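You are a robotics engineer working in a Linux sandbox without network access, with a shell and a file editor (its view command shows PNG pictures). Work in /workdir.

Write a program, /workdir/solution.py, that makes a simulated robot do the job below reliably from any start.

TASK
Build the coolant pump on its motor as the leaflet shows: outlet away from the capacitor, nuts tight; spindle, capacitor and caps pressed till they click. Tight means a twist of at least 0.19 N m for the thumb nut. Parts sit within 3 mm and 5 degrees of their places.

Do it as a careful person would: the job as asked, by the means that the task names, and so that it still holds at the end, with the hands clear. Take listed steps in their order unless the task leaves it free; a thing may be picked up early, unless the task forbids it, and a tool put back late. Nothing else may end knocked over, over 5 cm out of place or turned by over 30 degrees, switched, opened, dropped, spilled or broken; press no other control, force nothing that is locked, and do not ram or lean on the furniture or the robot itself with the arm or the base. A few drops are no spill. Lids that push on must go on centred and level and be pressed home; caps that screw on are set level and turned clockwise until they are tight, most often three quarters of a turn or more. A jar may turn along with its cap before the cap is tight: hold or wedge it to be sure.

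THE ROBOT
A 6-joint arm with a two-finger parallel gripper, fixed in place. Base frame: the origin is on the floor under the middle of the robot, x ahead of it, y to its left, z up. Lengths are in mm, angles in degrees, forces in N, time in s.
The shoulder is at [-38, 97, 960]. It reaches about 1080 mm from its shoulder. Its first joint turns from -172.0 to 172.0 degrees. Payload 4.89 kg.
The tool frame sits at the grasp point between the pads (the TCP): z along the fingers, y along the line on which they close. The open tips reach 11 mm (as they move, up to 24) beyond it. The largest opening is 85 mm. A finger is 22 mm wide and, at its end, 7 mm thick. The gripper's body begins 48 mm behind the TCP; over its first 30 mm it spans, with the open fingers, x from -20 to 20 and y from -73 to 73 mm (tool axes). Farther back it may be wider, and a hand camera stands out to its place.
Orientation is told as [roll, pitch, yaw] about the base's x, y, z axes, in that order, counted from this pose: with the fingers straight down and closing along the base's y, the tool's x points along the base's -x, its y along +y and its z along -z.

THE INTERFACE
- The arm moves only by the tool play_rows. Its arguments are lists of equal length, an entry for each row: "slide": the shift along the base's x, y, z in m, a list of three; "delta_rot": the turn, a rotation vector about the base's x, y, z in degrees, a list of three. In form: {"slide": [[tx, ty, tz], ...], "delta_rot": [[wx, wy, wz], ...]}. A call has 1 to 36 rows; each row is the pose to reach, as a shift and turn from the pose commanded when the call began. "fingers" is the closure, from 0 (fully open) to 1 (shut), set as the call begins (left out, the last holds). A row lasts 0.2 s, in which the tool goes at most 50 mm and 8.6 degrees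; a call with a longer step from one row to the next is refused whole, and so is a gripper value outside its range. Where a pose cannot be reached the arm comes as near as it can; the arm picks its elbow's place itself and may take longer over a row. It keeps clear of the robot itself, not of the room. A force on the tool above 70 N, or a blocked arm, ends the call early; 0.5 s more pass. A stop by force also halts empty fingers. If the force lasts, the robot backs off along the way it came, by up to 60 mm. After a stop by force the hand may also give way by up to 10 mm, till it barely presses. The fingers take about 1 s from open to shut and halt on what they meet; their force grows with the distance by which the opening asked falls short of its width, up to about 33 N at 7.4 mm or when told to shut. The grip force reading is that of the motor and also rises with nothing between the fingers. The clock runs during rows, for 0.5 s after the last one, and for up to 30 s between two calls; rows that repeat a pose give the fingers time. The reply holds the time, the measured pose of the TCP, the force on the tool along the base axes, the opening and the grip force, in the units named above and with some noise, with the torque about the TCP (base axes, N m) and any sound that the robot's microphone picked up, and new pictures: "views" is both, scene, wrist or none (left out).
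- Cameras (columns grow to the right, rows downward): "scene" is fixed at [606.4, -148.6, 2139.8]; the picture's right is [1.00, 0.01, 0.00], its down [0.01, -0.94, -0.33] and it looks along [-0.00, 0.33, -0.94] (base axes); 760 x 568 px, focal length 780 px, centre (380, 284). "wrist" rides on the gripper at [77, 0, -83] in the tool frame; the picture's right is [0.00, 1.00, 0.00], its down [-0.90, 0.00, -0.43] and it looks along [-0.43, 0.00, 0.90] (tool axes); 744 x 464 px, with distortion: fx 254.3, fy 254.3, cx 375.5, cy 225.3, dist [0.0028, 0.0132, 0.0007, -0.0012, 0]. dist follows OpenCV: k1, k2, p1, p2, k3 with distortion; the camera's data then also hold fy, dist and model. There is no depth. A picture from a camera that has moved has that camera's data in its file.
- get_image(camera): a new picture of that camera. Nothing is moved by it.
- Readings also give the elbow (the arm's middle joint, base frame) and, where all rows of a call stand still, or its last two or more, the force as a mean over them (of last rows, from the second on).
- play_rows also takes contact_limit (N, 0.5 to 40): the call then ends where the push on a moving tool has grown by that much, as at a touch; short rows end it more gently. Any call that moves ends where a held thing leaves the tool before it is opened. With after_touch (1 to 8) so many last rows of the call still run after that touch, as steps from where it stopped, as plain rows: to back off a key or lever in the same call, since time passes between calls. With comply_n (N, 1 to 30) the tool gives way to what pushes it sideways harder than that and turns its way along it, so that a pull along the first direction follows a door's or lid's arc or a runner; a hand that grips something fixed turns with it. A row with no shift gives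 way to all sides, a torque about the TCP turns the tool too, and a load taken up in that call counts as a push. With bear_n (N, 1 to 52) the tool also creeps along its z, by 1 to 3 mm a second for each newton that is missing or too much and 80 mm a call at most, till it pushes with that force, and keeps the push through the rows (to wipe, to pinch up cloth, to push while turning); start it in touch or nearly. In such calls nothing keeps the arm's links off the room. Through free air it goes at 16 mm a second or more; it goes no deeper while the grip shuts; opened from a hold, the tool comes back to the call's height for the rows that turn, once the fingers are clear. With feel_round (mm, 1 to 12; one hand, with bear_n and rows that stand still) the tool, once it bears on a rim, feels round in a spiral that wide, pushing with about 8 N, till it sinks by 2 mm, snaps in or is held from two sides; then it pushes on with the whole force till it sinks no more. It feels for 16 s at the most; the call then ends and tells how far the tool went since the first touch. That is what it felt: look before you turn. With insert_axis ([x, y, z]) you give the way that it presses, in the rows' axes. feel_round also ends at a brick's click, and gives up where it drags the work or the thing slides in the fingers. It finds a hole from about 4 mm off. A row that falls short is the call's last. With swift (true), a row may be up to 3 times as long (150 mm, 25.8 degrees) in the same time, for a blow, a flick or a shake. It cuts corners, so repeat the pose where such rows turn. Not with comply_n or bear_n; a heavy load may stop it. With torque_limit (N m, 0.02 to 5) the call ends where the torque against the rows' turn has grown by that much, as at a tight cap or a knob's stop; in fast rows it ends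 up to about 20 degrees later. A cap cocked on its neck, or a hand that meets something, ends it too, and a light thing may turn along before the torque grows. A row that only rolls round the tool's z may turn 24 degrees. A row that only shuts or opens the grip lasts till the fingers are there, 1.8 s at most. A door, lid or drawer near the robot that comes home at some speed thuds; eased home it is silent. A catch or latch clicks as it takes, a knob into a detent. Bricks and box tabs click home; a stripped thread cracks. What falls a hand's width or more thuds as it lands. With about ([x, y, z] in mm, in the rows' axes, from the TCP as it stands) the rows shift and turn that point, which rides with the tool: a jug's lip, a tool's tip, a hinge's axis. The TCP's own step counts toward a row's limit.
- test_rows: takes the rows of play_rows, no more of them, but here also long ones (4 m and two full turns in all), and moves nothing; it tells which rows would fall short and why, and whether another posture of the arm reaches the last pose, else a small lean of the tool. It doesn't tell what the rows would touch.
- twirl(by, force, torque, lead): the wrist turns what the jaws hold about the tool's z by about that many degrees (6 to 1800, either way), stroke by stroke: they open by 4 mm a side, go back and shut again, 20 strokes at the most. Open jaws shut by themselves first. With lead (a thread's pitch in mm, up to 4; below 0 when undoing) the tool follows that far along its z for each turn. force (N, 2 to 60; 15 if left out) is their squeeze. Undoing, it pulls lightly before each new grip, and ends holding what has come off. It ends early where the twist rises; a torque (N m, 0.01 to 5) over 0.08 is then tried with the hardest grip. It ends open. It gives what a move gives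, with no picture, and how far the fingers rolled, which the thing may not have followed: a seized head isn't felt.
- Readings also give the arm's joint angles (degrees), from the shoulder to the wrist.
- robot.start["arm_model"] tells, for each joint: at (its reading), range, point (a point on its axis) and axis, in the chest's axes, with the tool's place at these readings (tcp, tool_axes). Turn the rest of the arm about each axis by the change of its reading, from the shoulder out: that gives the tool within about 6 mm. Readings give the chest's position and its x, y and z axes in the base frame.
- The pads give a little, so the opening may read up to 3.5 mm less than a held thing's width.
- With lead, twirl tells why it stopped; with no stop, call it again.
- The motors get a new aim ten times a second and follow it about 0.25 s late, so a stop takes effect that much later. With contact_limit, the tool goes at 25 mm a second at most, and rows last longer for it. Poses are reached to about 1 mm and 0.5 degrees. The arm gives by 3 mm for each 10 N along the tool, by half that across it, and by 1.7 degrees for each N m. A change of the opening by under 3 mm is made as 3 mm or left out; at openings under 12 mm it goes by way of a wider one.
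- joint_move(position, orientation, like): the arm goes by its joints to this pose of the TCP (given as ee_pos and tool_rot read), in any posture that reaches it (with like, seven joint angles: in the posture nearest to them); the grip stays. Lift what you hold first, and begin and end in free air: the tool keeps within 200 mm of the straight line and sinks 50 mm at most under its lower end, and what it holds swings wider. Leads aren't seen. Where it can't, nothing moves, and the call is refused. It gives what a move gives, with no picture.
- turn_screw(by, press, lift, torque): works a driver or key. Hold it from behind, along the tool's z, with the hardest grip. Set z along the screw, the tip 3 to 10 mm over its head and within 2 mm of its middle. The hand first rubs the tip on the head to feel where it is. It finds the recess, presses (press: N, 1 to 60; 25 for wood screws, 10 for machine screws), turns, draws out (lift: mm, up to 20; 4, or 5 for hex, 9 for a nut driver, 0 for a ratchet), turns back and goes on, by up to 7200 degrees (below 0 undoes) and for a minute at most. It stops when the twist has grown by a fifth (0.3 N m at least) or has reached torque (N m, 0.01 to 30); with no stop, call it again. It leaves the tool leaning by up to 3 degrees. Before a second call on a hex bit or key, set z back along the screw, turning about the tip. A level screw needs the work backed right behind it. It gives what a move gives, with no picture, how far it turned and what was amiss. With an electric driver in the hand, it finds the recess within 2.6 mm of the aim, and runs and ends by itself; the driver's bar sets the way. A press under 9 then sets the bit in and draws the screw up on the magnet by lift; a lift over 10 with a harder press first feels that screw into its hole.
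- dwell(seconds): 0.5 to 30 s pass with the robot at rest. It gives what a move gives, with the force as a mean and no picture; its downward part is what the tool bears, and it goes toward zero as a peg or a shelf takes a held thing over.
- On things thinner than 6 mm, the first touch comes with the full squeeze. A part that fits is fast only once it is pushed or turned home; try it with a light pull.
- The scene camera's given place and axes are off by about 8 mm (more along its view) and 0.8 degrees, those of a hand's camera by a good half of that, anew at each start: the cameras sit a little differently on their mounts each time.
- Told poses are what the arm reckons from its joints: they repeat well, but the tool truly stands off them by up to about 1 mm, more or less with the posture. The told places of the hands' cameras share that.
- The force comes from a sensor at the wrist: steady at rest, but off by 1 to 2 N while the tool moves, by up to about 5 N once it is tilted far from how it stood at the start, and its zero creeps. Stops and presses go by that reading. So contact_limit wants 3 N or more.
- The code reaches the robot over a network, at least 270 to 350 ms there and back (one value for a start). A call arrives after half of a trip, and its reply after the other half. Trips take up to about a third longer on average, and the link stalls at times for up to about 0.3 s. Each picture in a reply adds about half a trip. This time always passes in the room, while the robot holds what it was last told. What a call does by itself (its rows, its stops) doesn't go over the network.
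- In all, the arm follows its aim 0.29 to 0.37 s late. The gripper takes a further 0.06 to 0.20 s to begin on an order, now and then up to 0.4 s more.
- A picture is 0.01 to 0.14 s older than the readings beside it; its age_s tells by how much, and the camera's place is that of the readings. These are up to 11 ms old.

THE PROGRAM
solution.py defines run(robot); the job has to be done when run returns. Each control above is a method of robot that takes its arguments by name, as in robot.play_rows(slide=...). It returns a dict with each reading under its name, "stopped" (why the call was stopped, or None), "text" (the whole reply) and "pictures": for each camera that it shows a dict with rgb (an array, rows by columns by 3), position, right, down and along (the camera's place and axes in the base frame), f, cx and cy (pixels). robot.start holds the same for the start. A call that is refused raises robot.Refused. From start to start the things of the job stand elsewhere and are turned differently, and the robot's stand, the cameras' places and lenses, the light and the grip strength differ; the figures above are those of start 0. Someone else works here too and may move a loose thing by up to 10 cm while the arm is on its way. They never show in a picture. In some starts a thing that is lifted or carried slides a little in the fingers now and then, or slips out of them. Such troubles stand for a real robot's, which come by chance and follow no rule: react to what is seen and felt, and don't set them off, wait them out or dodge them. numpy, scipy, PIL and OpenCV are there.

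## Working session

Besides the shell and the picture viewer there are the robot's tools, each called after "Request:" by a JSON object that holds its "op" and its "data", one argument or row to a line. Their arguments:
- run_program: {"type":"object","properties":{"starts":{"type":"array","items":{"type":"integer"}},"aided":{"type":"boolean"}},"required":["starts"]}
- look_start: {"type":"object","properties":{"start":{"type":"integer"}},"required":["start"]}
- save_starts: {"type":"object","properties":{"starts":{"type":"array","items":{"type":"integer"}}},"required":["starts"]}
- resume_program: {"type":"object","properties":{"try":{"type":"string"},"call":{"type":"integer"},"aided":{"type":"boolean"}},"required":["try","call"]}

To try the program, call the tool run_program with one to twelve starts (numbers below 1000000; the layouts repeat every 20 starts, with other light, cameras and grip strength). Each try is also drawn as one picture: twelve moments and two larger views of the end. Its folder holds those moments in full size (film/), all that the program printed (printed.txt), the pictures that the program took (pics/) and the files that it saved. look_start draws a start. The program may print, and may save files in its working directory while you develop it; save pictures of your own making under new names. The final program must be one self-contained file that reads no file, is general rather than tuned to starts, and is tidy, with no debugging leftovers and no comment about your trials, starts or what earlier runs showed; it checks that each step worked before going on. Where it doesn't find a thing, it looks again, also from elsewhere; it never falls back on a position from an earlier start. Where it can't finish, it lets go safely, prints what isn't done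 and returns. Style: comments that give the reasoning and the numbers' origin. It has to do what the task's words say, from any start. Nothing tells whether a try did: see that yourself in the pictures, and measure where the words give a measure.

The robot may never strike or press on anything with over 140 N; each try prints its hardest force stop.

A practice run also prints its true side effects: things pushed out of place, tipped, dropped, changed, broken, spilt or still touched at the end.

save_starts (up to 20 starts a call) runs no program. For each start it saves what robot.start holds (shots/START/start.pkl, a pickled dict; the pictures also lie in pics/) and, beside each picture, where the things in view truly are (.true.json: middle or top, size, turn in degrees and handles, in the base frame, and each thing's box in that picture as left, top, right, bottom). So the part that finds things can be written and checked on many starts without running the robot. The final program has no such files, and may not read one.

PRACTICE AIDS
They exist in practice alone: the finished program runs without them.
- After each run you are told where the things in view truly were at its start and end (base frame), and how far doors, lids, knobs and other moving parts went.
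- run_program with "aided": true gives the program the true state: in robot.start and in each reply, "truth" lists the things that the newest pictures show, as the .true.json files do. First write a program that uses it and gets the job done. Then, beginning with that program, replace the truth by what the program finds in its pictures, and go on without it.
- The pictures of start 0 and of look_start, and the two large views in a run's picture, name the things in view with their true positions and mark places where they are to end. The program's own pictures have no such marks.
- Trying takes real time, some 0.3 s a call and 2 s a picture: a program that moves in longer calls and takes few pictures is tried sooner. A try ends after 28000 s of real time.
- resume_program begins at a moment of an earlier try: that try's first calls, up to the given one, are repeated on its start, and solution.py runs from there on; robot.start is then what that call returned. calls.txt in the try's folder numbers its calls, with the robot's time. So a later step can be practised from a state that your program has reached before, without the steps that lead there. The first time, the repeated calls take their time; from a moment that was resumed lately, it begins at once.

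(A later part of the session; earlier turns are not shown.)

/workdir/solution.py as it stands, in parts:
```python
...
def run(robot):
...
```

View /workdir/v/a.png

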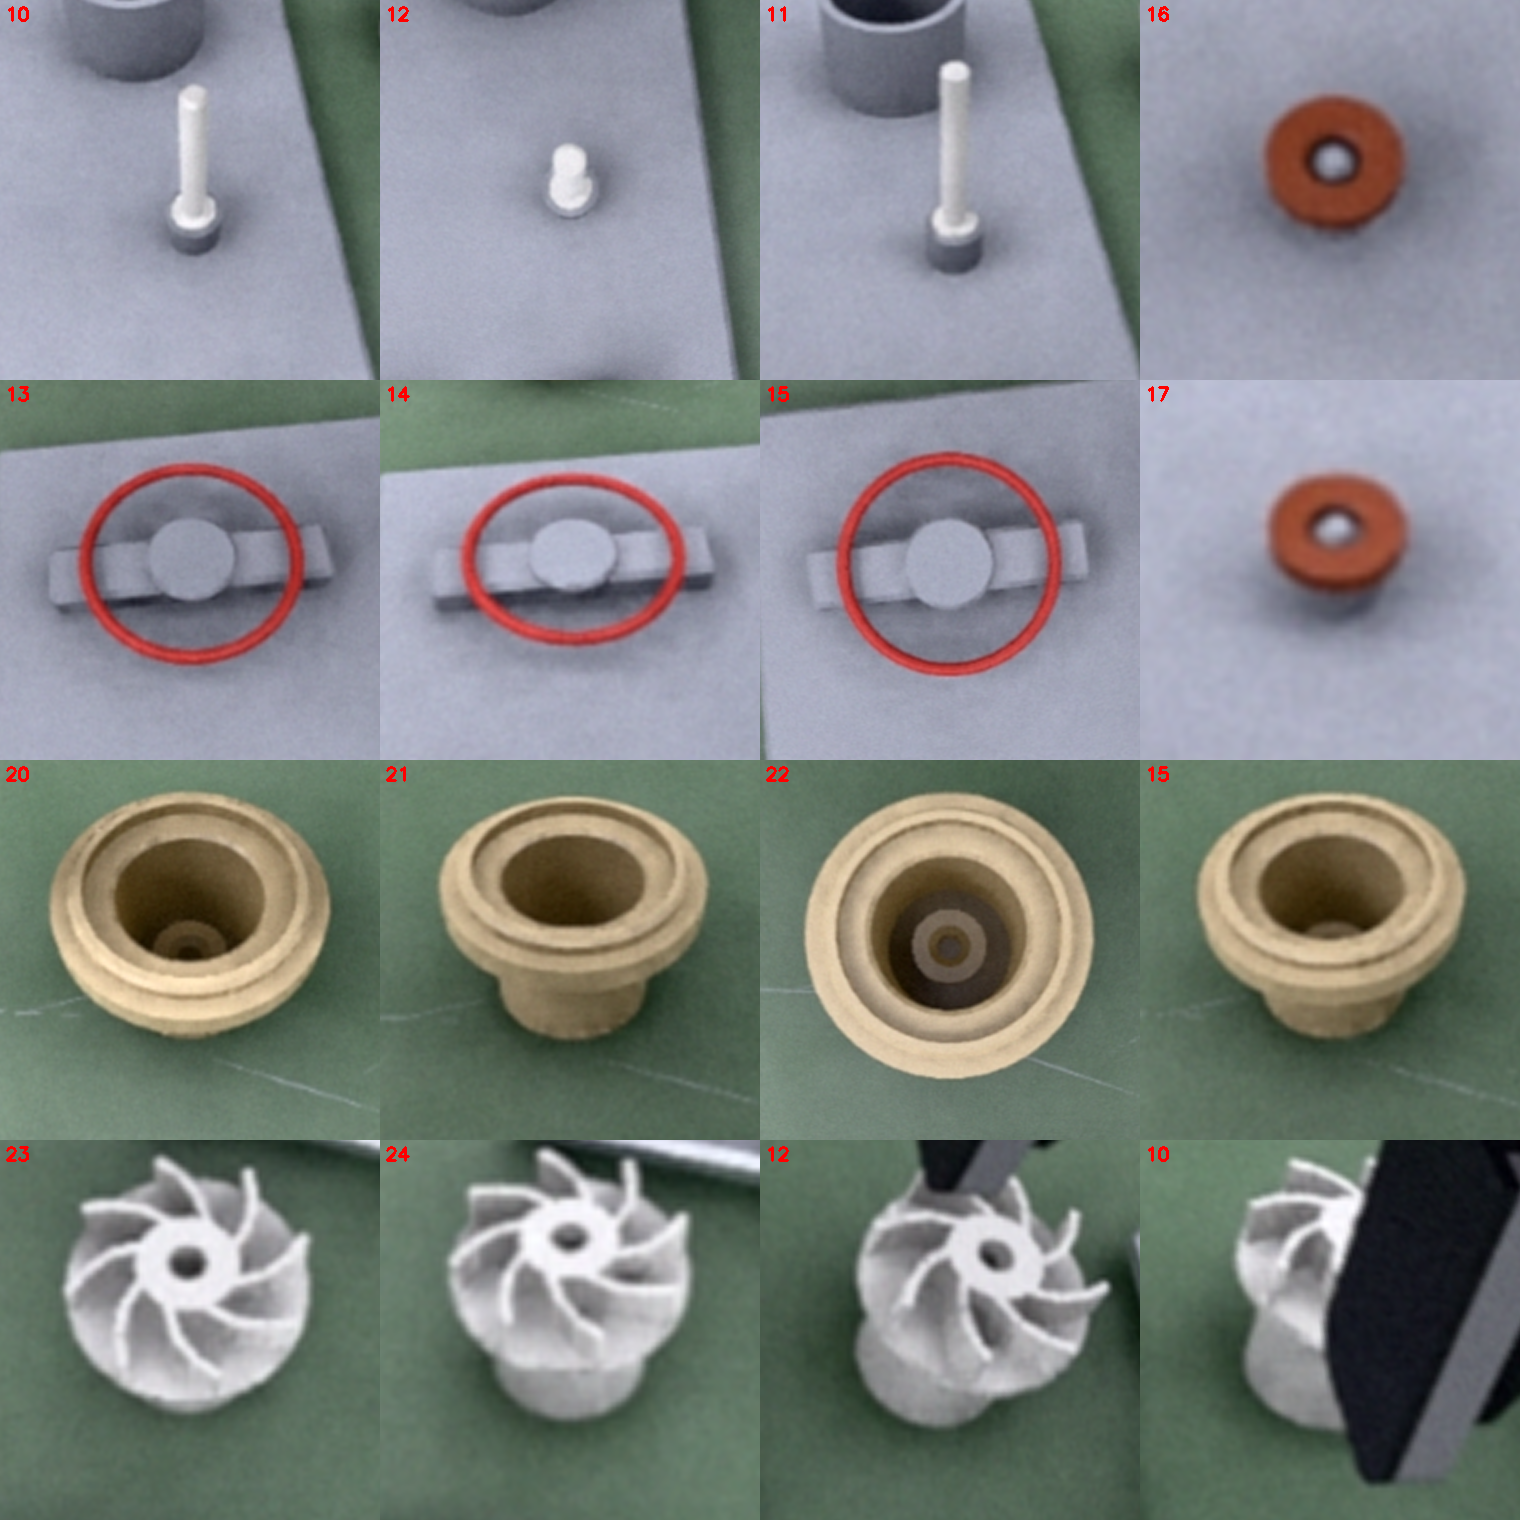

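View /workdir/v/b.png

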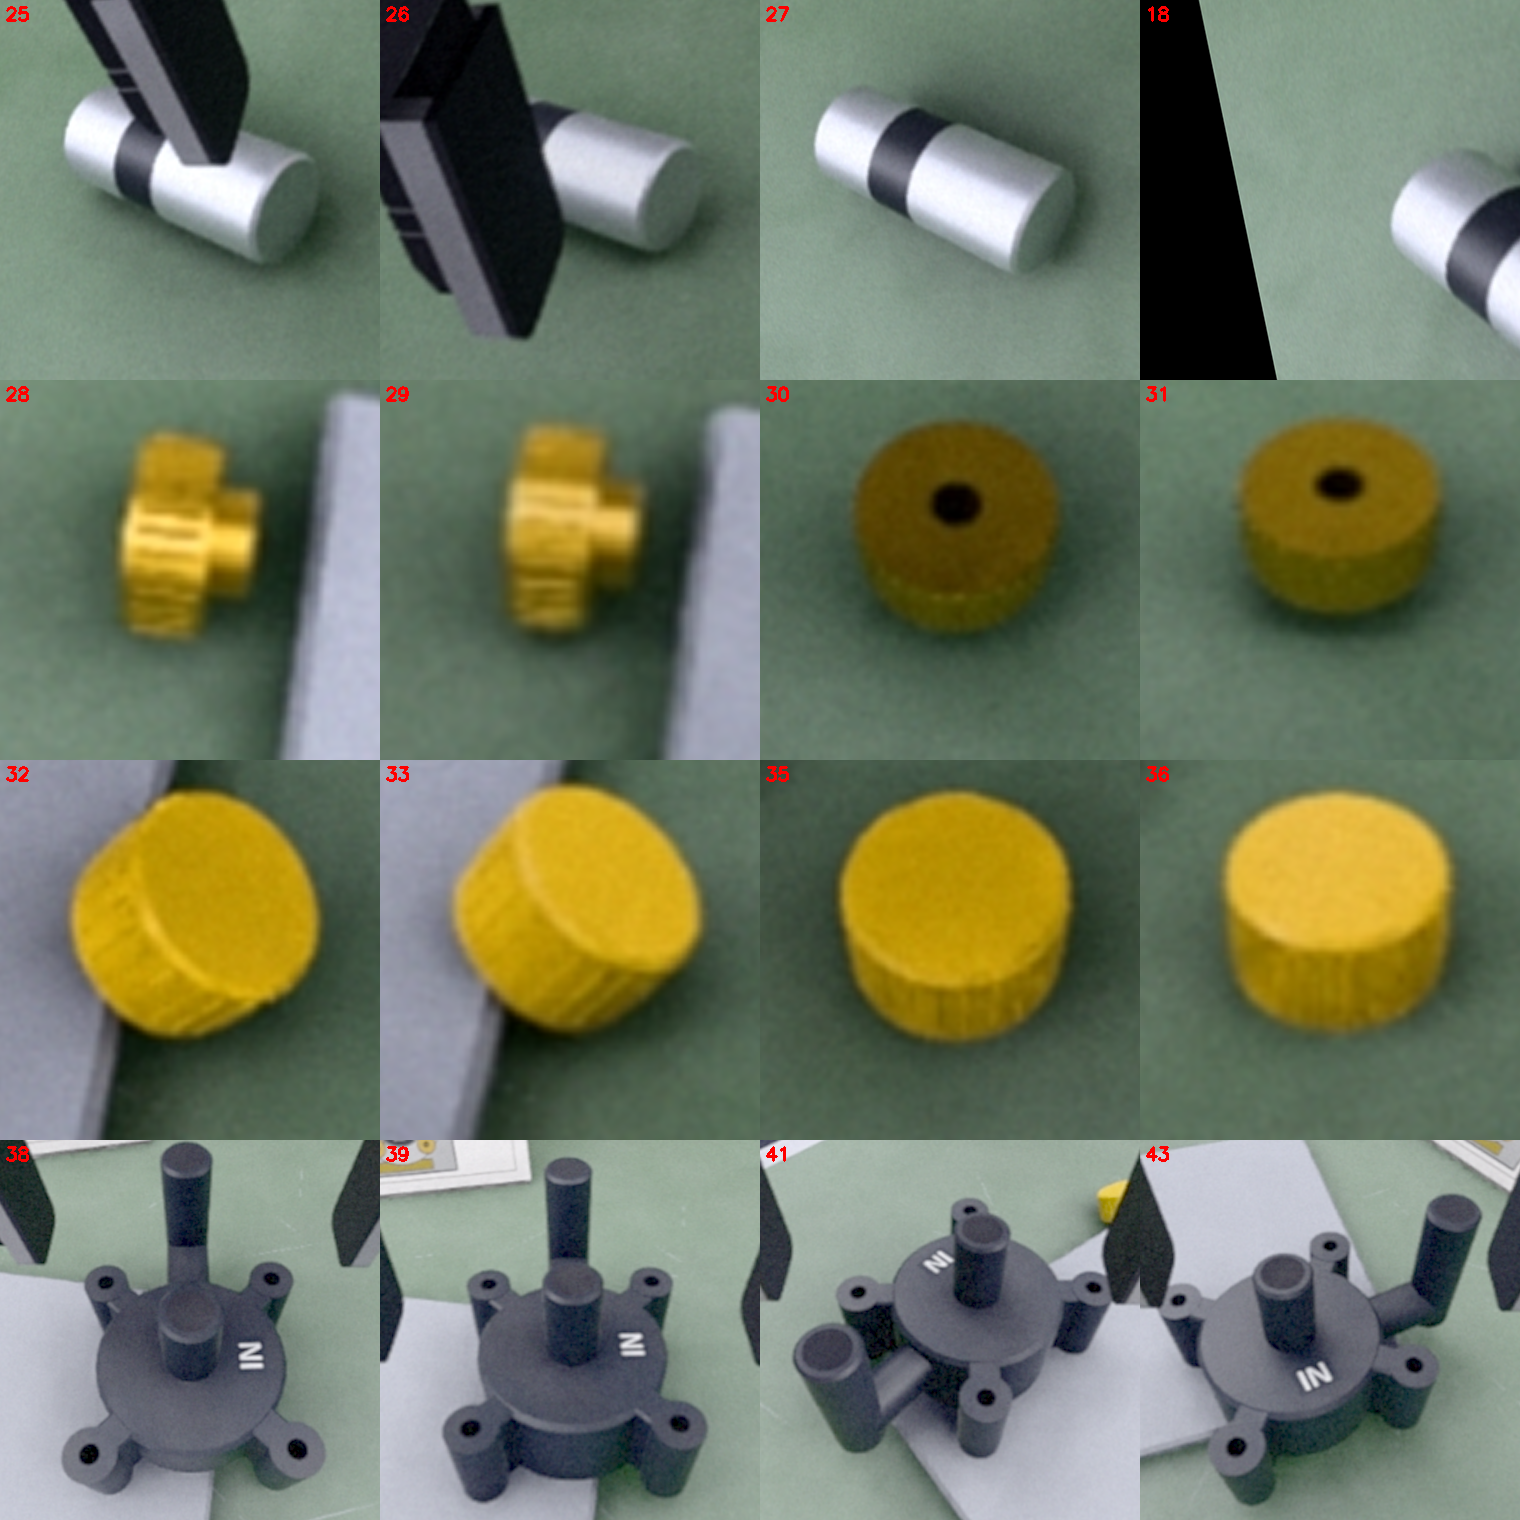

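```bash
cd /workdir; mkdir -p dev; cat > dev/ba.py <<'E'
import pickle,numpy as np,cv2,sys
from scipy.spatial.transform import Rotation as Rot
from scipy.optimize import least_squares
R0=np.diag([-1.,1.,-1.])
def rpy2R(a): return Rot.from_euler('xyz',a,degrees=True).as_matrix()@R0
a=np.radians(25.5)
RC=np.array([[0,1,0],[-np.cos(a),0,-np.sin(a)],[-np.sin(a),0,np.cos(a)]]).T
PC=np.array([77.,0,-83])
def load(S):
    V=[]
    for n,st in S:
        p=st['pictures']['wrist']
        Rc=np.c_[p['right'],p['down'],p['along']]; U,_,Wt=np.linalg.svd(Rc); Rc=U@Wt
        V.append(dict(p=p,Rt1=rpy2R(st['tool_rot']),Rt2=Rc@RC.T,t1=np.array(st['ee_pos']),t2=p['position']-Rc@RC.T@PC))
    return V
def ba(V,mode=(2,1),verbose=True):
    sift=cv2.SIFT_create(1500,contrastThreshold=.02)
    p=V[0]['p'];K=np.array([[p['f'],0,p['cx']],[0,p['fy'],p['cy']],[0,0,1]])
    for v in V:
        if 'k' in v: continue
        g=cv2.cvtColor(v['p']['rgb'],cv2.COLOR_RGB2GRAY); m=np.ones_like(g); m[280:]=0
        k,d=sift.detectAndCompute(g,m); v['d']=d
        v['k']=cv2.undistortPoints(np.array([x.pt for x in k])[:,None]-0.25+0.5,K,p['dist'])[:,0]
    bf=cv2.BFMatcher(); I=[];J=[];A=[];B=[]
    Rt=np.array([v[f'Rt{mode[0]}'] for v in V]);T=np.array([v[f't{mode[1]}'] for v in V])
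    for i in range(len(V)):
        for j in range(i):
            if 'm%d'%j not in V[i]: V[i]['m%d'%j]=[(a.queryIdx,a.trainIdx) for a,b in bf.knnMatch(V[i]['d'],V[j]['d'],k=2) if a.distance<.65*b.distance]
            for a,b in V[i]['m%d'%j]: I.append(i);J.append(j);A.append(V[i]['k'][a]);B.append(V[j]['k'][b])
    I,J=np.array(I),np.array(J);A=np.c_[A,np.ones(len(A))];B=np.c_[B,np.ones(len(A))]
    def res(x,sel=slice(None)):
        Rc=Rt@(Rot.from_rotvec(x[3:6],degrees=True).as_matrix()@RC); C=T+Rt@(PC+x[:3])
        a=np.einsum('nij,nj->ni',Rc[I[sel]],A[sel]);b=np.einsum('nij,nj->ni',Rc[J[sel]],B[sel]);t=C[I[sel]]-C[J[sel]]
        e=np.sum(np.cross(a,b)*t,1)
        ga=np.einsum('nji,nj->ni',Rc[I[sel]],np.cross(b,t))[:,:2];gb=np.einsum('nji,nj->ni',Rc[J[sel]],np.cross(t,a))[:,:2]
        return 254.3*e/np.sqrt((ga**2).sum(1)+(gb**2).sum(1))
    x=np.zeros(6)
    for sc in (5,1.5,.5):
        sel=np.abs(res(x))<sc*5
        r=least_squares(lambda x:res(x,sel),x,loss='cauchy',f_scale=sc/2);x=r.x
    if verbose: print(mode,x.round(2),len(I),sel.sum(),np.median(np.abs(res(x,sel))).round(3))
    return x
if __name__=='__main__':
    S=pickle.load(open(sys.argv[1],'rb'))
    V=load([s for s in S if s[1]['stopped'] is None])
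    print(np.mean([Rot.from_matrix(v['Rt1'].T@v['Rt2']).as_rotvec(degrees=True) for v in V],0),np.std([Rot.from_matrix(v['Rt1'].T@v['Rt2']).as_rotvec(degrees=True) for v in V],0))
    print(np.mean([v['t2']-v['t1'] for v in V],0),np.std([v['t2']-v['t1'] for v in V],0))
    for m in ((1,1),(2,1),(2,2),(1,2)): ba(V,m)
E
python3 - <<'E'
import pickle
A=pickle.load(open('/workdir/runs/003_start0/shots.pkl','rb'));B=pickle.load(open('/workdir/runs/002_start0/shots.pkl','rb'))
pickle.dump(A+B,open('/workdir/dev/s0.pkl','wb'))
E
time python3 dev/ba.py dev/s0.pkl
```

```text
[-0.03870151 -0.0208669   0.00576359] [0.03277463 0.04431745 0.02751981]
[ 0.82607007 -0.79628606 -0.05609668] [0.14670878 0.15670432 0.13254367]
(1, 1) [ 0.25 -0.56  4.57  0.3   0.57 -0.55] 16309 8006 0.198
(2, 1) [ 0.1  -0.43  4.7   0.31  0.6  -0.54] 16309 8010 0.197
(2, 2) [ 0.29 -0.02  4.58  0.36  0.56 -0.54] 16309 8001 0.202
(1, 2) [ 0.43 -0.23  4.44  0.35  0.55 -0.55] 16309 8005 0.231
real	0m5.524s
user	0m8.645s
sys	0m0.508s
```

```bash
cd /workdir; mkdir -p src
cat > src/b_geom.py <<'E'
# ---------------------------------------------------------------------------
# Poses (4 x 4 matrices, mm) and solids
# ---------------------------------------------------------------------------

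X, Y, Z = np.eye(3)


def unit(v):
    v = np.asarray(v, float)
    return v / np.maximum(np.linalg.norm(v, axis=-1, keepdims=True), 1e-12)


def norm(v):
    return float(np.linalg.norm(v))


def pose(rotation, place):
    T = np.eye(4)
    T[:3, :3], T[:3, 3] = rotation, place
    return T


def shift(x=0.0, y=0.0, z=0.0):
    return pose(np.eye(3), (x, y, z))


def turn(vector):
    """Turn about the origin by a rotation vector in degrees."""
    return pose(cv2.Rodrigues(np.radians(np.array(vector, float)))[0], 0)


def inverse(T):
    return pose(T[:3, :3].T, -T[:3, :3].T @ T[:3, 3])


def apply(T, points):
    return np.asarray(points, float) @ T[:3, :3].T + T[:3, 3]


def turn_between(A, B):
    """Rotation vector (degrees, outer frame) that turns pose A into pose B."""
    return Rotation.from_matrix(B[:3, :3] @ A[:3, :3].T).as_rotvec(degrees=True)


def angle(a, b):
    return float(np.degrees(np.arccos(np.clip(unit(a) @ unit(b), -1, 1))))


def heading(v):
    return float(np.degrees(np.arctan2(v[1], v[0])))


def level(degrees):
    """The level unit vector of that heading."""
    return np.array([np.cos(np.radians(degrees)), np.sin(np.radians(degrees)), 0.0])


def wrap(degrees):
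    return (degrees + 180.0) % 360.0 - 180.0


def lean(T):
    """Angle between a part's axis and the vertical."""
    return angle(T[:3, 2], Z)


def along(axis, place):
    """A pose at that place whose z is the given axis."""
    z = unit(axis)
    x = unit(np.cross(Y if abs(z[1]) < 0.9 else X, z))
    return pose(np.c_[x, np.cross(z, x), z], place)


def moved(T, vector):
    return shift(*vector) @ T


def blend(A, B, k):
    """The pose at fraction k of the straight way from A to B."""
    return pose(turn(k * turn_between(A, B))[:3, :3] @ A[:3, :3], A[:3, 3] + k * (B[:3, 3] - A[:3, 3]))


class Ring:
    """A cylinder along z, hollow if it has a bore. drawn says which of its edges show in a picture:
    T and B the outer rim at top and bottom, t and b the bore's, S the sides."""

    def __init__(self, radius, z0, z1, bore=0.0, at=(0.0, 0.0), drawn="TBSt"):
        self.radius, self.z0, self.z1, self.bore, self.drawn = radius, z0, z1, bore, drawn
        self.at = np.array(at, float)

    def distance(self, P):
        r = np.hypot(P[:, 0] - self.at[0], P[:, 1] - self.at[1])
        dr = np.maximum(r - self.radius, self.bore - r) if self.bore else r - self.radius
        dz = np.maximum(self.z0 - P[:, 2], P[:, 2] - self.z1)
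        return np.hypot(np.maximum(dr, 0), np.maximum(dz, 0)) + np.minimum(np.maximum(dr, dz), 0)

    def hides(self, P, eye, skin=0.15):
        """Which lines from the points to the eye pass through it? The skin spares its own edges."""
        d, o = eye - P, P[:, :2] - self.at
        dz = np.where(np.abs(d[:, 2]) < 1e-9, 1e-9, d[:, 2])
        ta, tb = (self.z0 + skin - P[:, 2]) / dz, (self.z1 - skin - P[:, 2]) / dz
        t0, t1 = np.maximum(np.minimum(ta, tb), 0), np.minimum(np.maximum(ta, tb), 1)
        a, b, c = (d[:, :2] ** 2).sum(1) + 1e-9, (o * d[:, :2]).sum(1), (o ** 2).sum(1)
        nearest, first, last = (a * t * t + 2 * b * t + c for t in (np.clip(-b / a, t0, t1), t0, t1))
        inside = np.maximum(first, last) < (self.bore + skin) ** 2
        return (t0 < t1) & (nearest < (self.radius - skin) ** 2) & ~inside

    def circle(self, radius, z, count):
        a = (np.arange(count) + 0.5) * 2 * np.pi / count
        c, s = np.cos(a), np.sin(a)
        return np.c_[self.at[0] + radius * c, self.at[1] + radius * s, np.full(count, z)], np.c_[-s, c, 0 * a]

    def edges(self, eye, pitch):
        """Points on its edges as seen from the eye, with their tangents."""
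        rims = {"T": (self.radius, self.z1), "B": (self.radius, self.z0),
                "t": (self.bore, self.z1), "b": (self.bore, self.z0)}
        out = [self.circle(r, z, max(12, int(2 * np.pi * r / pitch)))
               for key, (r, z) in rims.items() if key in self.drawn and r]
        e = eye[:2] - self.at
        if "S" in self.drawn and norm(e) > self.radius * 1.2:
            count = max(1, int((self.z1 - self.z0) / pitch))
            z = self.z0 + (np.arange(count) + 0.5) / count * (self.z1 - self.z0)
            for side in (-1, 1):
                a = np.arctan2(e[1], e[0]) + side * np.arccos(self.radius / norm(e))
                xy = self.at + self.radius * np.array([np.cos(a), np.sin(a)])
                out.append((np.c_[np.tile(xy, (count, 1)), z], np.tile(Z, (count, 1))))
        return out

    def corners(self):
        return np.vstack([self.circle(self.radius, z, 20)[0] for z in (self.z0, self.z1)])


class Box:
    """A box along the axes. If drawn, the four edges of its top show in a picture."""

    def __init__(self, low, high, drawn=False):
        self.low, self.high, self.drawn = np.minimum(low, high) * 1.0, np.maximum(low, high) * 1.0, drawn

    def distance(self, P):
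        d = np.maximum(self.low - P, P - self.high)
        return np.linalg.norm(np.maximum(d, 0), axis=1) + np.minimum(d.max(1), 0)

    def hides(self, P, eye, skin=0.15):
        d = eye - P
        d = np.where(np.abs(d) < 1e-9, 1e-9, d)
        ta, tb = (self.low + skin - P) / d, (self.high - skin - P) / d
        return np.maximum(np.minimum(ta, tb).max(1), 0) < np.minimum(np.maximum(ta, tb).min(1), 1)

    def edges(self, eye, pitch):
        top = self.corners()[[1, 3, 7, 5]]
        out = []
        for a, b in zip(top, np.roll(top, 1, 0)) if self.drawn else ():
            count = max(1, int(norm(b - a) / pitch / 2))
            out.append((a + np.outer((np.arange(count) + 0.5) / count, b - a), np.tile(unit(b - a), (count, 1))))
        return out

    def corners(self):
        return np.array(list(itertools.product(*zip(self.low, self.high))))

    def skin(self, pitch):
        """Points all over its faces."""
        axes = [np.linspace(a, b, int(np.ceil((b - a) / pitch)) + 1) for a, b in zip(self.low, self.high)]
        P = np.stack(np.meshgrid(*axes), -1).reshape(-1, 3)
        return P[self.distance(P) > -1e-6]


def distance_to(solids, T, P):
    """Distance of each point from the solids, which stand at pose T."""
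    local = apply(inverse(T), P)
    return np.min([s.distance(local) for s in solids], 0)


def hidden_by(solids, T, P, eye):
    local, eye = apply(inverse(T), P), apply(inverse(T), eye)
    return np.any([s.hides(local, eye) for s in solids], 0)


E
cat > src/a_head.py <<'E'
import itertools

import cv2
import numpy as np
from scipy import ndimage
from scipy.spatial.transform import Rotation


E
cat > src/c_shapes.py <<'E'
def fingertip(width):
    return 11.0 + np.sqrt(57.5 ** 2 - (width / 2 - 5.5) ** 2) - 44.0


def fingers(width):
    tip, w = fingertip(width), width / 2
    out = []
    for s in (-1, 1):
        out += [Box((-11, s * w, tip - 38), (11, s * (w + 7.5), tip)),
                Box((-14, s * (w + 3), tip - 58), (14, s * (w + 20), tip - 30))]
    return out


E
cat > src/d_vision.py <<'E'
# ---------------------------------------------------------------------------
# Pictures and the fitting of shapes to them
# ---------------------------------------------------------------------------

# The wrist camera's nominal pose in the tool frame (x right, y down, z along its view).
NOMINAL_MOUNT = shift(77, 0, -83) @ turn(-25.5 * Y) @ turn(90 * Z)


class Lens:
    """The wrist camera. Its mount is some 5 mm off the told one, so all views share one that is refined."""

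    def __init__(self, picture):
        self.matrix = np.array([[picture["f"], 0, picture["cx"] - 0.5],
                                [0, picture.get("fy", picture["f"]), picture["cy"] - 0.5], [0, 0, 1]])
        self.distortion = np.array(picture.get("dist", np.zeros(5)), float)
        self.mount = NOMINAL_MOUNT.copy()

    def pixels(self, P):
        """Pixels of points that are given in the camera's frame."""
        depth = np.maximum(P[..., 2], 1e-3)
        x, y = np.clip(P[..., 0] / depth, -3, 3), np.clip(P[..., 1] / depth, -3, 3)
        k1, k2, p1, p2, k3 = self.distortion
        r2 = x * x + y * y
        k = 1 + r2 * (k1 + r2 * (k2 + r2 * k3))
        u = x * k + 2 * p1 * x * y + p2 * (r2 + 2 * x * x)
        v = y * k + p1 * (r2 + 2 * y * y) + 2 * p2 * x * y
        return np.stack([u, v], -1) * np.diag(self.matrix)[:2] + self.matrix[:2, 2]


def sample(image, pixels):
    """The image's values at an (n, m, 2) array of pixels."""
    pixels = np.asarray(pixels, np.float32)
    return cv2.remap(image, pixels[..., 0], pixels[..., 1], cv2.INTER_LINEAR, borderMode=cv2.BORDER_REPLICATE)


class View:
    """One wrist picture, with the pose of the tool that took it."""

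    def __init__(self, reply, lens):
        picture = reply["pictures"]["wrist"]
        self.lens, self.width = lens, float(reply["gripper_width"])
        # The picture's axes are told more finely than tool_rot is.
        axes = Rotation.from_matrix(np.c_[picture["right"], picture["down"], picture["along"]]).as_matrix()
        self.tool = pose(axes @ NOMINAL_MOUNT[:3, :3].T, reply["ee_pos"])
        self.image = cv2.GaussianBlur(picture["rgb"].astype(np.float32), (0, 0), 0.7)

    @property
    def camera(self):
        return self.tool @ self.lens.mount

    @property
    def eye(self):
        return self.camera[:3, 3]

    def project(self, P):
        return self.lens.pixels(apply(inverse(self.camera), P))

    def rays(self, pixels):
        xy = cv2.undistortPoints(np.reshape(pixels, (-1, 1, 2)).astype(float), self.lens.matrix, self.lens.distortion)
        return unit(np.c_[xy[:, 0], np.ones(len(xy))] @ self.camera[:3, :3].T)

    def on_plane(self, pixels, z):
        rays = self.rays(pixels)
        return self.eye + rays * ((z - self.eye[2]) / np.minimum(rays[:, 2], -1e-3))[:, None]

    def shows(self, P, margin=4):
        """Which points lie in the picture and not behind the fingers?"""
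        uv = self.project(P)
        inside = np.all((uv > margin) & (uv < np.array(self.image.shape[1::-1]) - 1 - margin), axis=1)
        return inside & ~hidden_by(fingers(self.width), self.tool, P, self.eye)


def visible_edges(solids, T, view, pitch, others=()):
    """Points on the edges of the solids that the view shows (their own frame), and the normals in the picture."""
    eye = apply(inverse(T), view.eye)
    pieces = [piece for s in solids for piece in s.edges(eye, pitch)]
    P, tangent = np.vstack([p for p, _ in pieces]), np.vstack([t for _, t in pieces])
    world = apply(T, P)
    keep = view.shows(world) & ~hidden_by(solids, T, world, view.eye)
    for other_solids, other_pose in others:
        keep &= ~hidden_by(other_solids, other_pose, world, view.eye)
    P, tangent = P[keep], tangent[keep]
    way = unit(view.project(apply(T, P + 0.1 * tangent)) - view.project(apply(T, P)))
    return P, way[:, ::-1] * (1, -1)


def find_edges(view, pixels, normals, reach):
    """Along each normal, the offset of the likeliest edge within reach (pixels) and its strength (0 to 1)."""
    steps = np.arange(-np.ceil(reach * 2) - 2, np.ceil(reach * 2) + 3) * 0.5
    line = pixels[:, None] + steps[None, :, None] * normals[:, None]
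    aside = (normals[:, ::-1] * (1, -1))[:, None]
    colour = sum(sample(view.image, line + k * aside) for k in (-1, 0, 1)) / 3
    slope = np.linalg.norm(colour[:, 2:] - colour[:, :-2], axis=2)
    # Contrast counts against brightness, so that edges on black parts count too; it saturates at a plain edge.
    contrast = slope[:, 1:-1] / (colour[:, 2:-2].mean(2) + 25)
    peak = (slope[:, 1:-1] >= slope[:, :-2]) & (slope[:, 1:-1] > slope[:, 2:])
    strength = peak * contrast ** 2 / (contrast ** 2 + 0.12 ** 2)
    best = np.argmax(strength * np.exp(-0.5 * (steps[2:-2] / (0.7 * reach)) ** 2), axis=1)
    rows = np.arange(len(best))
    before, at, after = (slope[rows, best + k] for k in (0, 1, 2))
    fine = np.clip(0.5 * (before - after) / np.minimum(before - 2 * at + after, -1e-6), -0.5, 0.5)
    return steps[best + 2] + 0.5 * fine, strength[rows, best]


E
cat > build.py <<'E'
import glob,sys
s=''.join(open(f).read() for f in sorted(glob.glob('/workdir/src/*.py')))
open('/workdir/core.py','w').write(s)
if len(sys.argv)>1:
    extra='' if sys.argv[1]=='final' else open(sys.argv[1]).read()
    open('/workdir/solution.py','w').write((s+extra).rstrip()+'\n')
E
python3 build.py
cat > dev/tools.py <<'E'
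import sys,pickle; sys.path.insert(0,'/workdir')
from core import *
def crop(v,c,rad,size=380,models=(),gamma=1,label='',rgb=None):
    d=np.array(c)-v.eye; z=unit(d); x=v.camera[:3,0]; x=-unit(x-z*(z@x)); y=np.cross(z,x)
    k=rad/norm(d)/(size/2); g=(np.arange(size)-size/2)*k
    r=z+g[None,:,None]*x+g[:,None,None]*y
    uv=v.project(v.eye+r*100).astype('f4')
    im=cv2.remap(v.image if rgb is None else rgb,uv[...,0],uv[...,1],cv2.INTER_CUBIC)[:,:,::-1]
    im=(255*(np.clip(im,0,255)/255.)**gamma).astype('u1').copy()
    for solids,T in models:
        P,_=visible_edges(solids,T,v,1.5); W=apply(T,P)-v.eye
        for a,b in zip(W@x/(W@z)/k+size/2,W@y/(W@z)/k+size/2): cv2.circle(im,(int(round(a*8)),int(round(b*8))),8,(255,0,255),-1,cv2.LINE_AA,3)
    cv2.putText(im,str(label),(3,14),0,.45,(0,0,255),1); return im
def sheet(ims,name='/workdir/v/a.png',cols=4):
    ims=list(ims)
    while len(ims)%cols: ims.append(ims[0]*0)
    cv2.imwrite(name,np.vstack([np.hstack(ims[i:i+cols]) for i in range(0,len(ims),cols)]))
def fitdims(make,dims,T,views,free,posefree=(0,1,2,5),reaches=(6,4,3,2,1.5,1.5,1.5),lens=None,pitch=1.5,verbose=True):
    """offline: fit dims + pose (+mount)"""
    dims=dict(dims)
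    for reach in reaches:
        n=len(free)+len(posefree)+(6 if lens else 0); H=np.eye(n)*.05; g=np.zeros(n); tot=[]
        for v in views:
            def pts(dm):
                eye=apply(inverse(T),v.eye); base=make(dims); cur=make(dm); out=[]
                for s0,s1 in zip(base,cur):
                    for a,b in zip(s0.edges(eye,pitch),s1.edges(eye,pitch)): out.append(b if len(a[0])==len(b[0]) else a)
                return np.vstack([p for p,_ in out]),np.vstack([t for _,t in out])
            P,Tn=pts(dims); W=apply(T,P); keep=v.shows(W)&~hidden_by(make(dims),T,W,v.eye)
            if keep.sum()<5: continue
            uv=v.project(W[keep]); nr=unit(v.project(apply(T,P+.1*Tn)[keep])-uv)[:,::-1]*(1,-1)
            off,st=find_edges(v,uv,nr,reach); J=[];e=1e-3
            for k in free:
                J.append(((v.project(apply(T,pts({**dims,k:dims[k]+e})[0][keep]))-uv)*nr).sum(1)/e)
            def D(k):
                x=np.zeros(6);x[k]=e; return shift(*x[:3])@turn(x[3:])
            for k in posefree: J.append(((v.project(apply(T@D(k),P[keep]))-uv)*nr).sum(1)/e)
            if lens:
                for k in range(6): J.append(((lens.pixels(apply(inverse(v.camera@D(k)),W[keep]))-uv)*nr).sum(1)/e)
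            J=np.array(J).T; w=st/(1+(off/(reach*.4))**2); H+=J.T@(J*w[:,None]); g+=J.T@(w*off); tot.append((np.average(np.abs(off),weights=w+1e-9).round(2),(st*np.exp(-off**2/2)).mean().round(2)))
        x=np.linalg.solve(H,g)
        for k,d in zip(free,x): dims[k]+=d
        y=np.zeros(6); y[list(posefree)]=x[len(free):len(free)+len(posefree)]; T=T@shift(*y[:3])@turn(y[3:])
        if lens: lens.mount=lens.mount@shift(*x[-6:-3])@turn(x[-3:])
    if verbose: print({k:round(float(dims[k]),2) for k in free},T[:3,3].round(2),round(heading(T[:3,0]),2),round(lean(T),2),[(float(a),float(b)) for a,b in tot])
    return dims,T
def mount(x): return shift(*x[:3])@pose(turn(x[3:])[:3,:3]@NOMINAL_MOUNT[:3,:3],NOMINAL_MOUNT[:3,3])
def unmount(M): return np.r_[M[:3,3]-NOMINAL_MOUNT[:3,3],turn_between(NOMINAL_MOUNT,M)].round(2)
E
cat > t0.py <<'E'
from dev.tools import *
S=pickle.load(open('runs/003_start0/shots.pkl','rb'))
lens=Lens(S[0][1]['pictures']['wrist']); lens.mount=mount([.1,-.43,4.7,.31,.6,-.54])
V=[View(s,lens) for n,s in S]
def make(d):
    return [Ring(d['fr'],d['f0'],d['f1'],d['bore'],drawn='TBt'),Box((d['px0'],-d['py'],0),(d['px1'],d['py'],d['pz']),True),
      Box((d['bx'],-d['by'],45),(-30,d['by'],d['bz']),True),Ring(d['sr'],d['bz'],d['sz'],d['sb'],at=(d['sx'],0),drawn='Tt'),Ring(40,8,d['f0'],drawn='')]+[Ring(d['st'],d['f1'],d['top'],at=(a*d['s'],b*d['s']),drawn='S') for a in(-1,1) for b in(-1,1)]
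d=dict(fr=60,f0=92,f1=102,bore=20,px0=-95,px1=75,py=75,pz=8,bx=-102,by=22,bz=85,sr=18,sz=97,sb=14,sx=-80,st=3,top=153,s=36)
T=shift(582,394,740)@turn(-45*Z)@shift(13,0,0)
sheet([crop(V[i],apply(T,[-10,0,90]),130,500,[(make(d),T)],.7,i) for i in (1,3,5,7,8,9)],cols=3)
E
python3 t0.py
```

```text
(no output)
```

View /workdir/v/a.png

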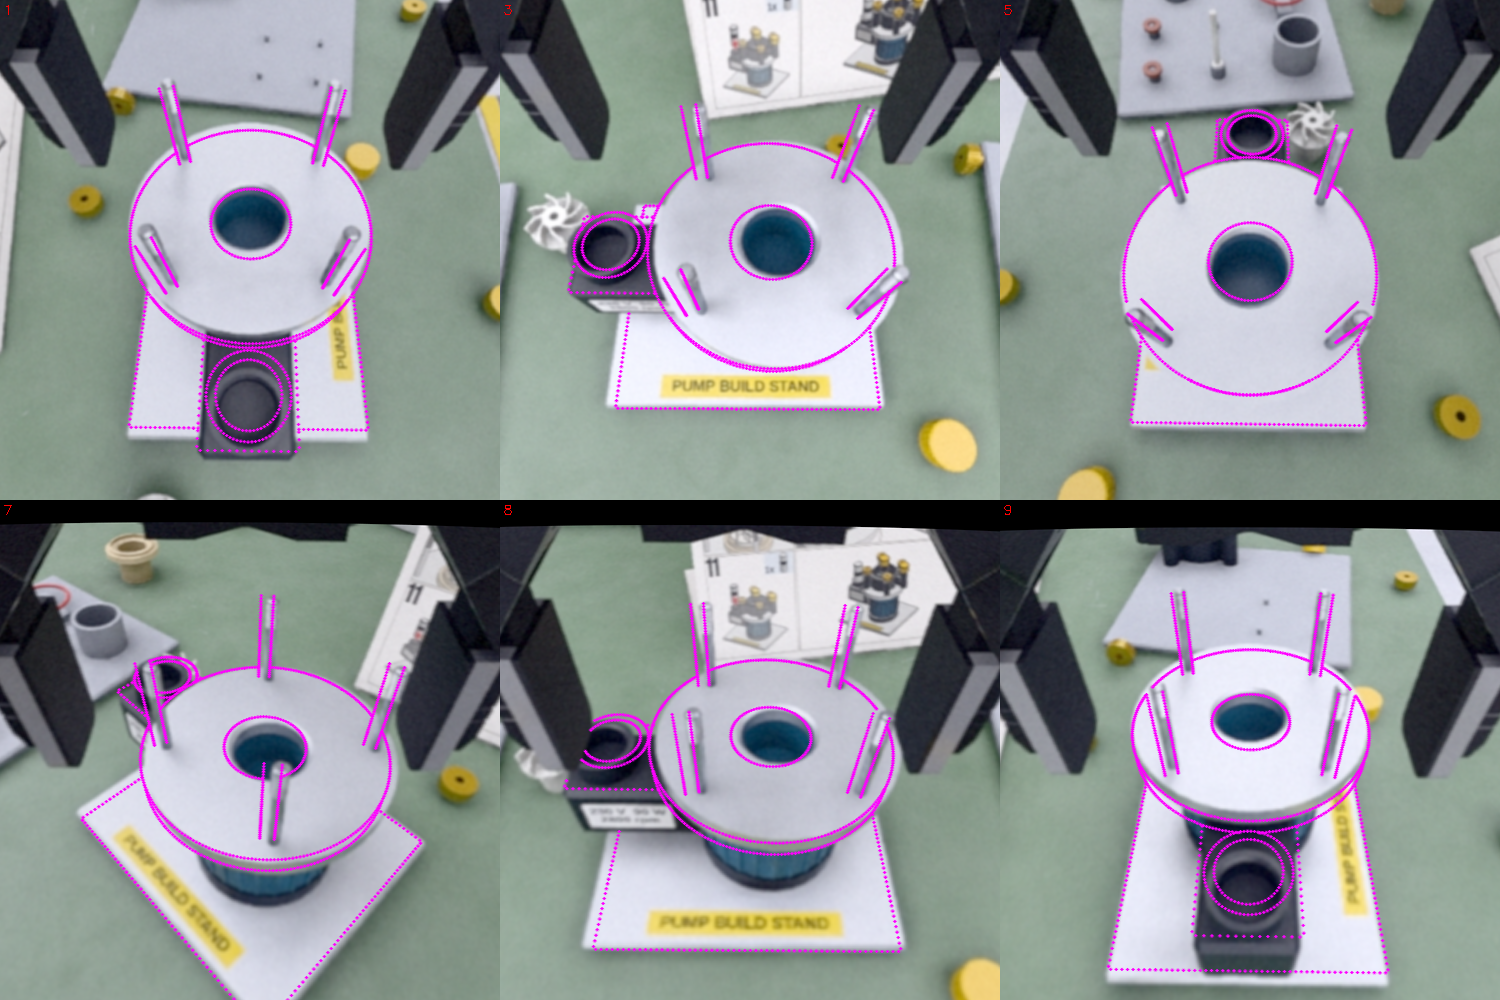

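```bash
cd /workdir; cat > t0.py <<'E'
from dev.tools import *
S=pickle.load(open('runs/003_start0/shots.pkl','rb'))
lens=Lens(S[0][1]['pictures']['wrist']); lens.mount=mount([.1,-.43,4.7,.31,.6,-.54])
V=[View(s,lens) for n,s in S]
def make(d):
    return [Ring(d['fr'],d['f0'],d['f1'],d['bore'],drawn='TBt'),Ring(30,60,d['b2z'],d['b2'],drawn='t'),Box((d['px0'],-d['py'],0),(d['px1'],d['py'],d['pz']),True),
      Box((d['bx'],-d['by'],45),(-30,d['by'],d['bz']),True),Ring(d['sr'],d['bz'],d['sz'],d['sb'],at=(d['sx'],0),drawn='Tt'),Ring(40,8,d['f0'],25,drawn='')]+[Ring(d['st'],d['f1'],d['top'],at=(a*d['s'],b*d['s']),drawn='S') for a in(-1,1) for b in(-1,1)]
d=dict(fr=60,f0=94,f1=102,bore=21,b2=18,b2z=94,px0=-105,px1=75,py=75,pz=8,bx=-110,by=22,bz=80,sr=18,sz=94,sb=14,sx=-85,st=3,top=153,s=36)
T=shift(582,394,740)@turn(-45*Z)@shift(17,0,0)
free=[k for k in d if k not in('top','pz')]
d,T=fitdims(make,d,T,V[1:10],free,(0,1,2,3,4,5),reaches=(4,3,3,2,2,1.5,1.5))
d,T=fitdims(make,d,T,V[1:10],free,(0,1,2,3,4,5),lens=lens,reaches=(2,2,1.5,1.5,1.5)); print(unmount(lens.mount))
sheet([crop(V[i],apply(T,[-20,0,90]),110,500,[(make(d),T)],.7,i) for i in (1,3,5,7,8,9)],cols=3)
E
python3 t0.py
```

```text
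{'fr': 59.92, 'f0': 93.18, 'f1': 103.42, 'bore': 20.14, 'b2': 18.75, 'b2z': 92.71, 'px0': -104.74, 'px1': 74.33, 'py': 74.26, 'bx': -109.79, 'by': 21.85, 'bz': 75.85, 'sr': 17.52, 'sz': 92.73, 'sb': 13.78, 'sx': -86.11, 'st': 2.76, 's': 35.34} [593.85 382.82 740.45] -44.96 0.21 [(0.25, 0.65), (0.29, 0.59), (0.28, 0.58), (0.29, 0.56), (0.44, 0.54), (0.28, 0.71), (0.29, 0.64), (0.28, 0.65), (0.21, 0.73)]
{'fr': 60.09, 'f0': 93.91, 'f1': 103.92, 'bore': 20.21, 'b2': 18.85, 'b2z': 93.08, 'px0': -105.24, 'px1': 74.79, 'py': 74.6, 'bx': -110.3, 'by': 21.88, 'bz': 76.36, 'sr': 17.47, 'sz': 93.15, 'sb': 14.0, 'sx': -86.63, 'st': 2.78, 's': 35.45} [593.91 382.67 727.  ] -44.87 0.19 [(0.19, 0.67), (0.26, 0.61), (0.29, 0.58), (0.25, 0.56), (0.31, 0.6), (0.23, 0.74), (0.29, 0.65), (0.29, 0.64), (0.19, 0.73)]
[ 1.000e-02 -8.500e-01  1.683e+01  2.900e-01  7.500e-01 -6.100e-01]
```

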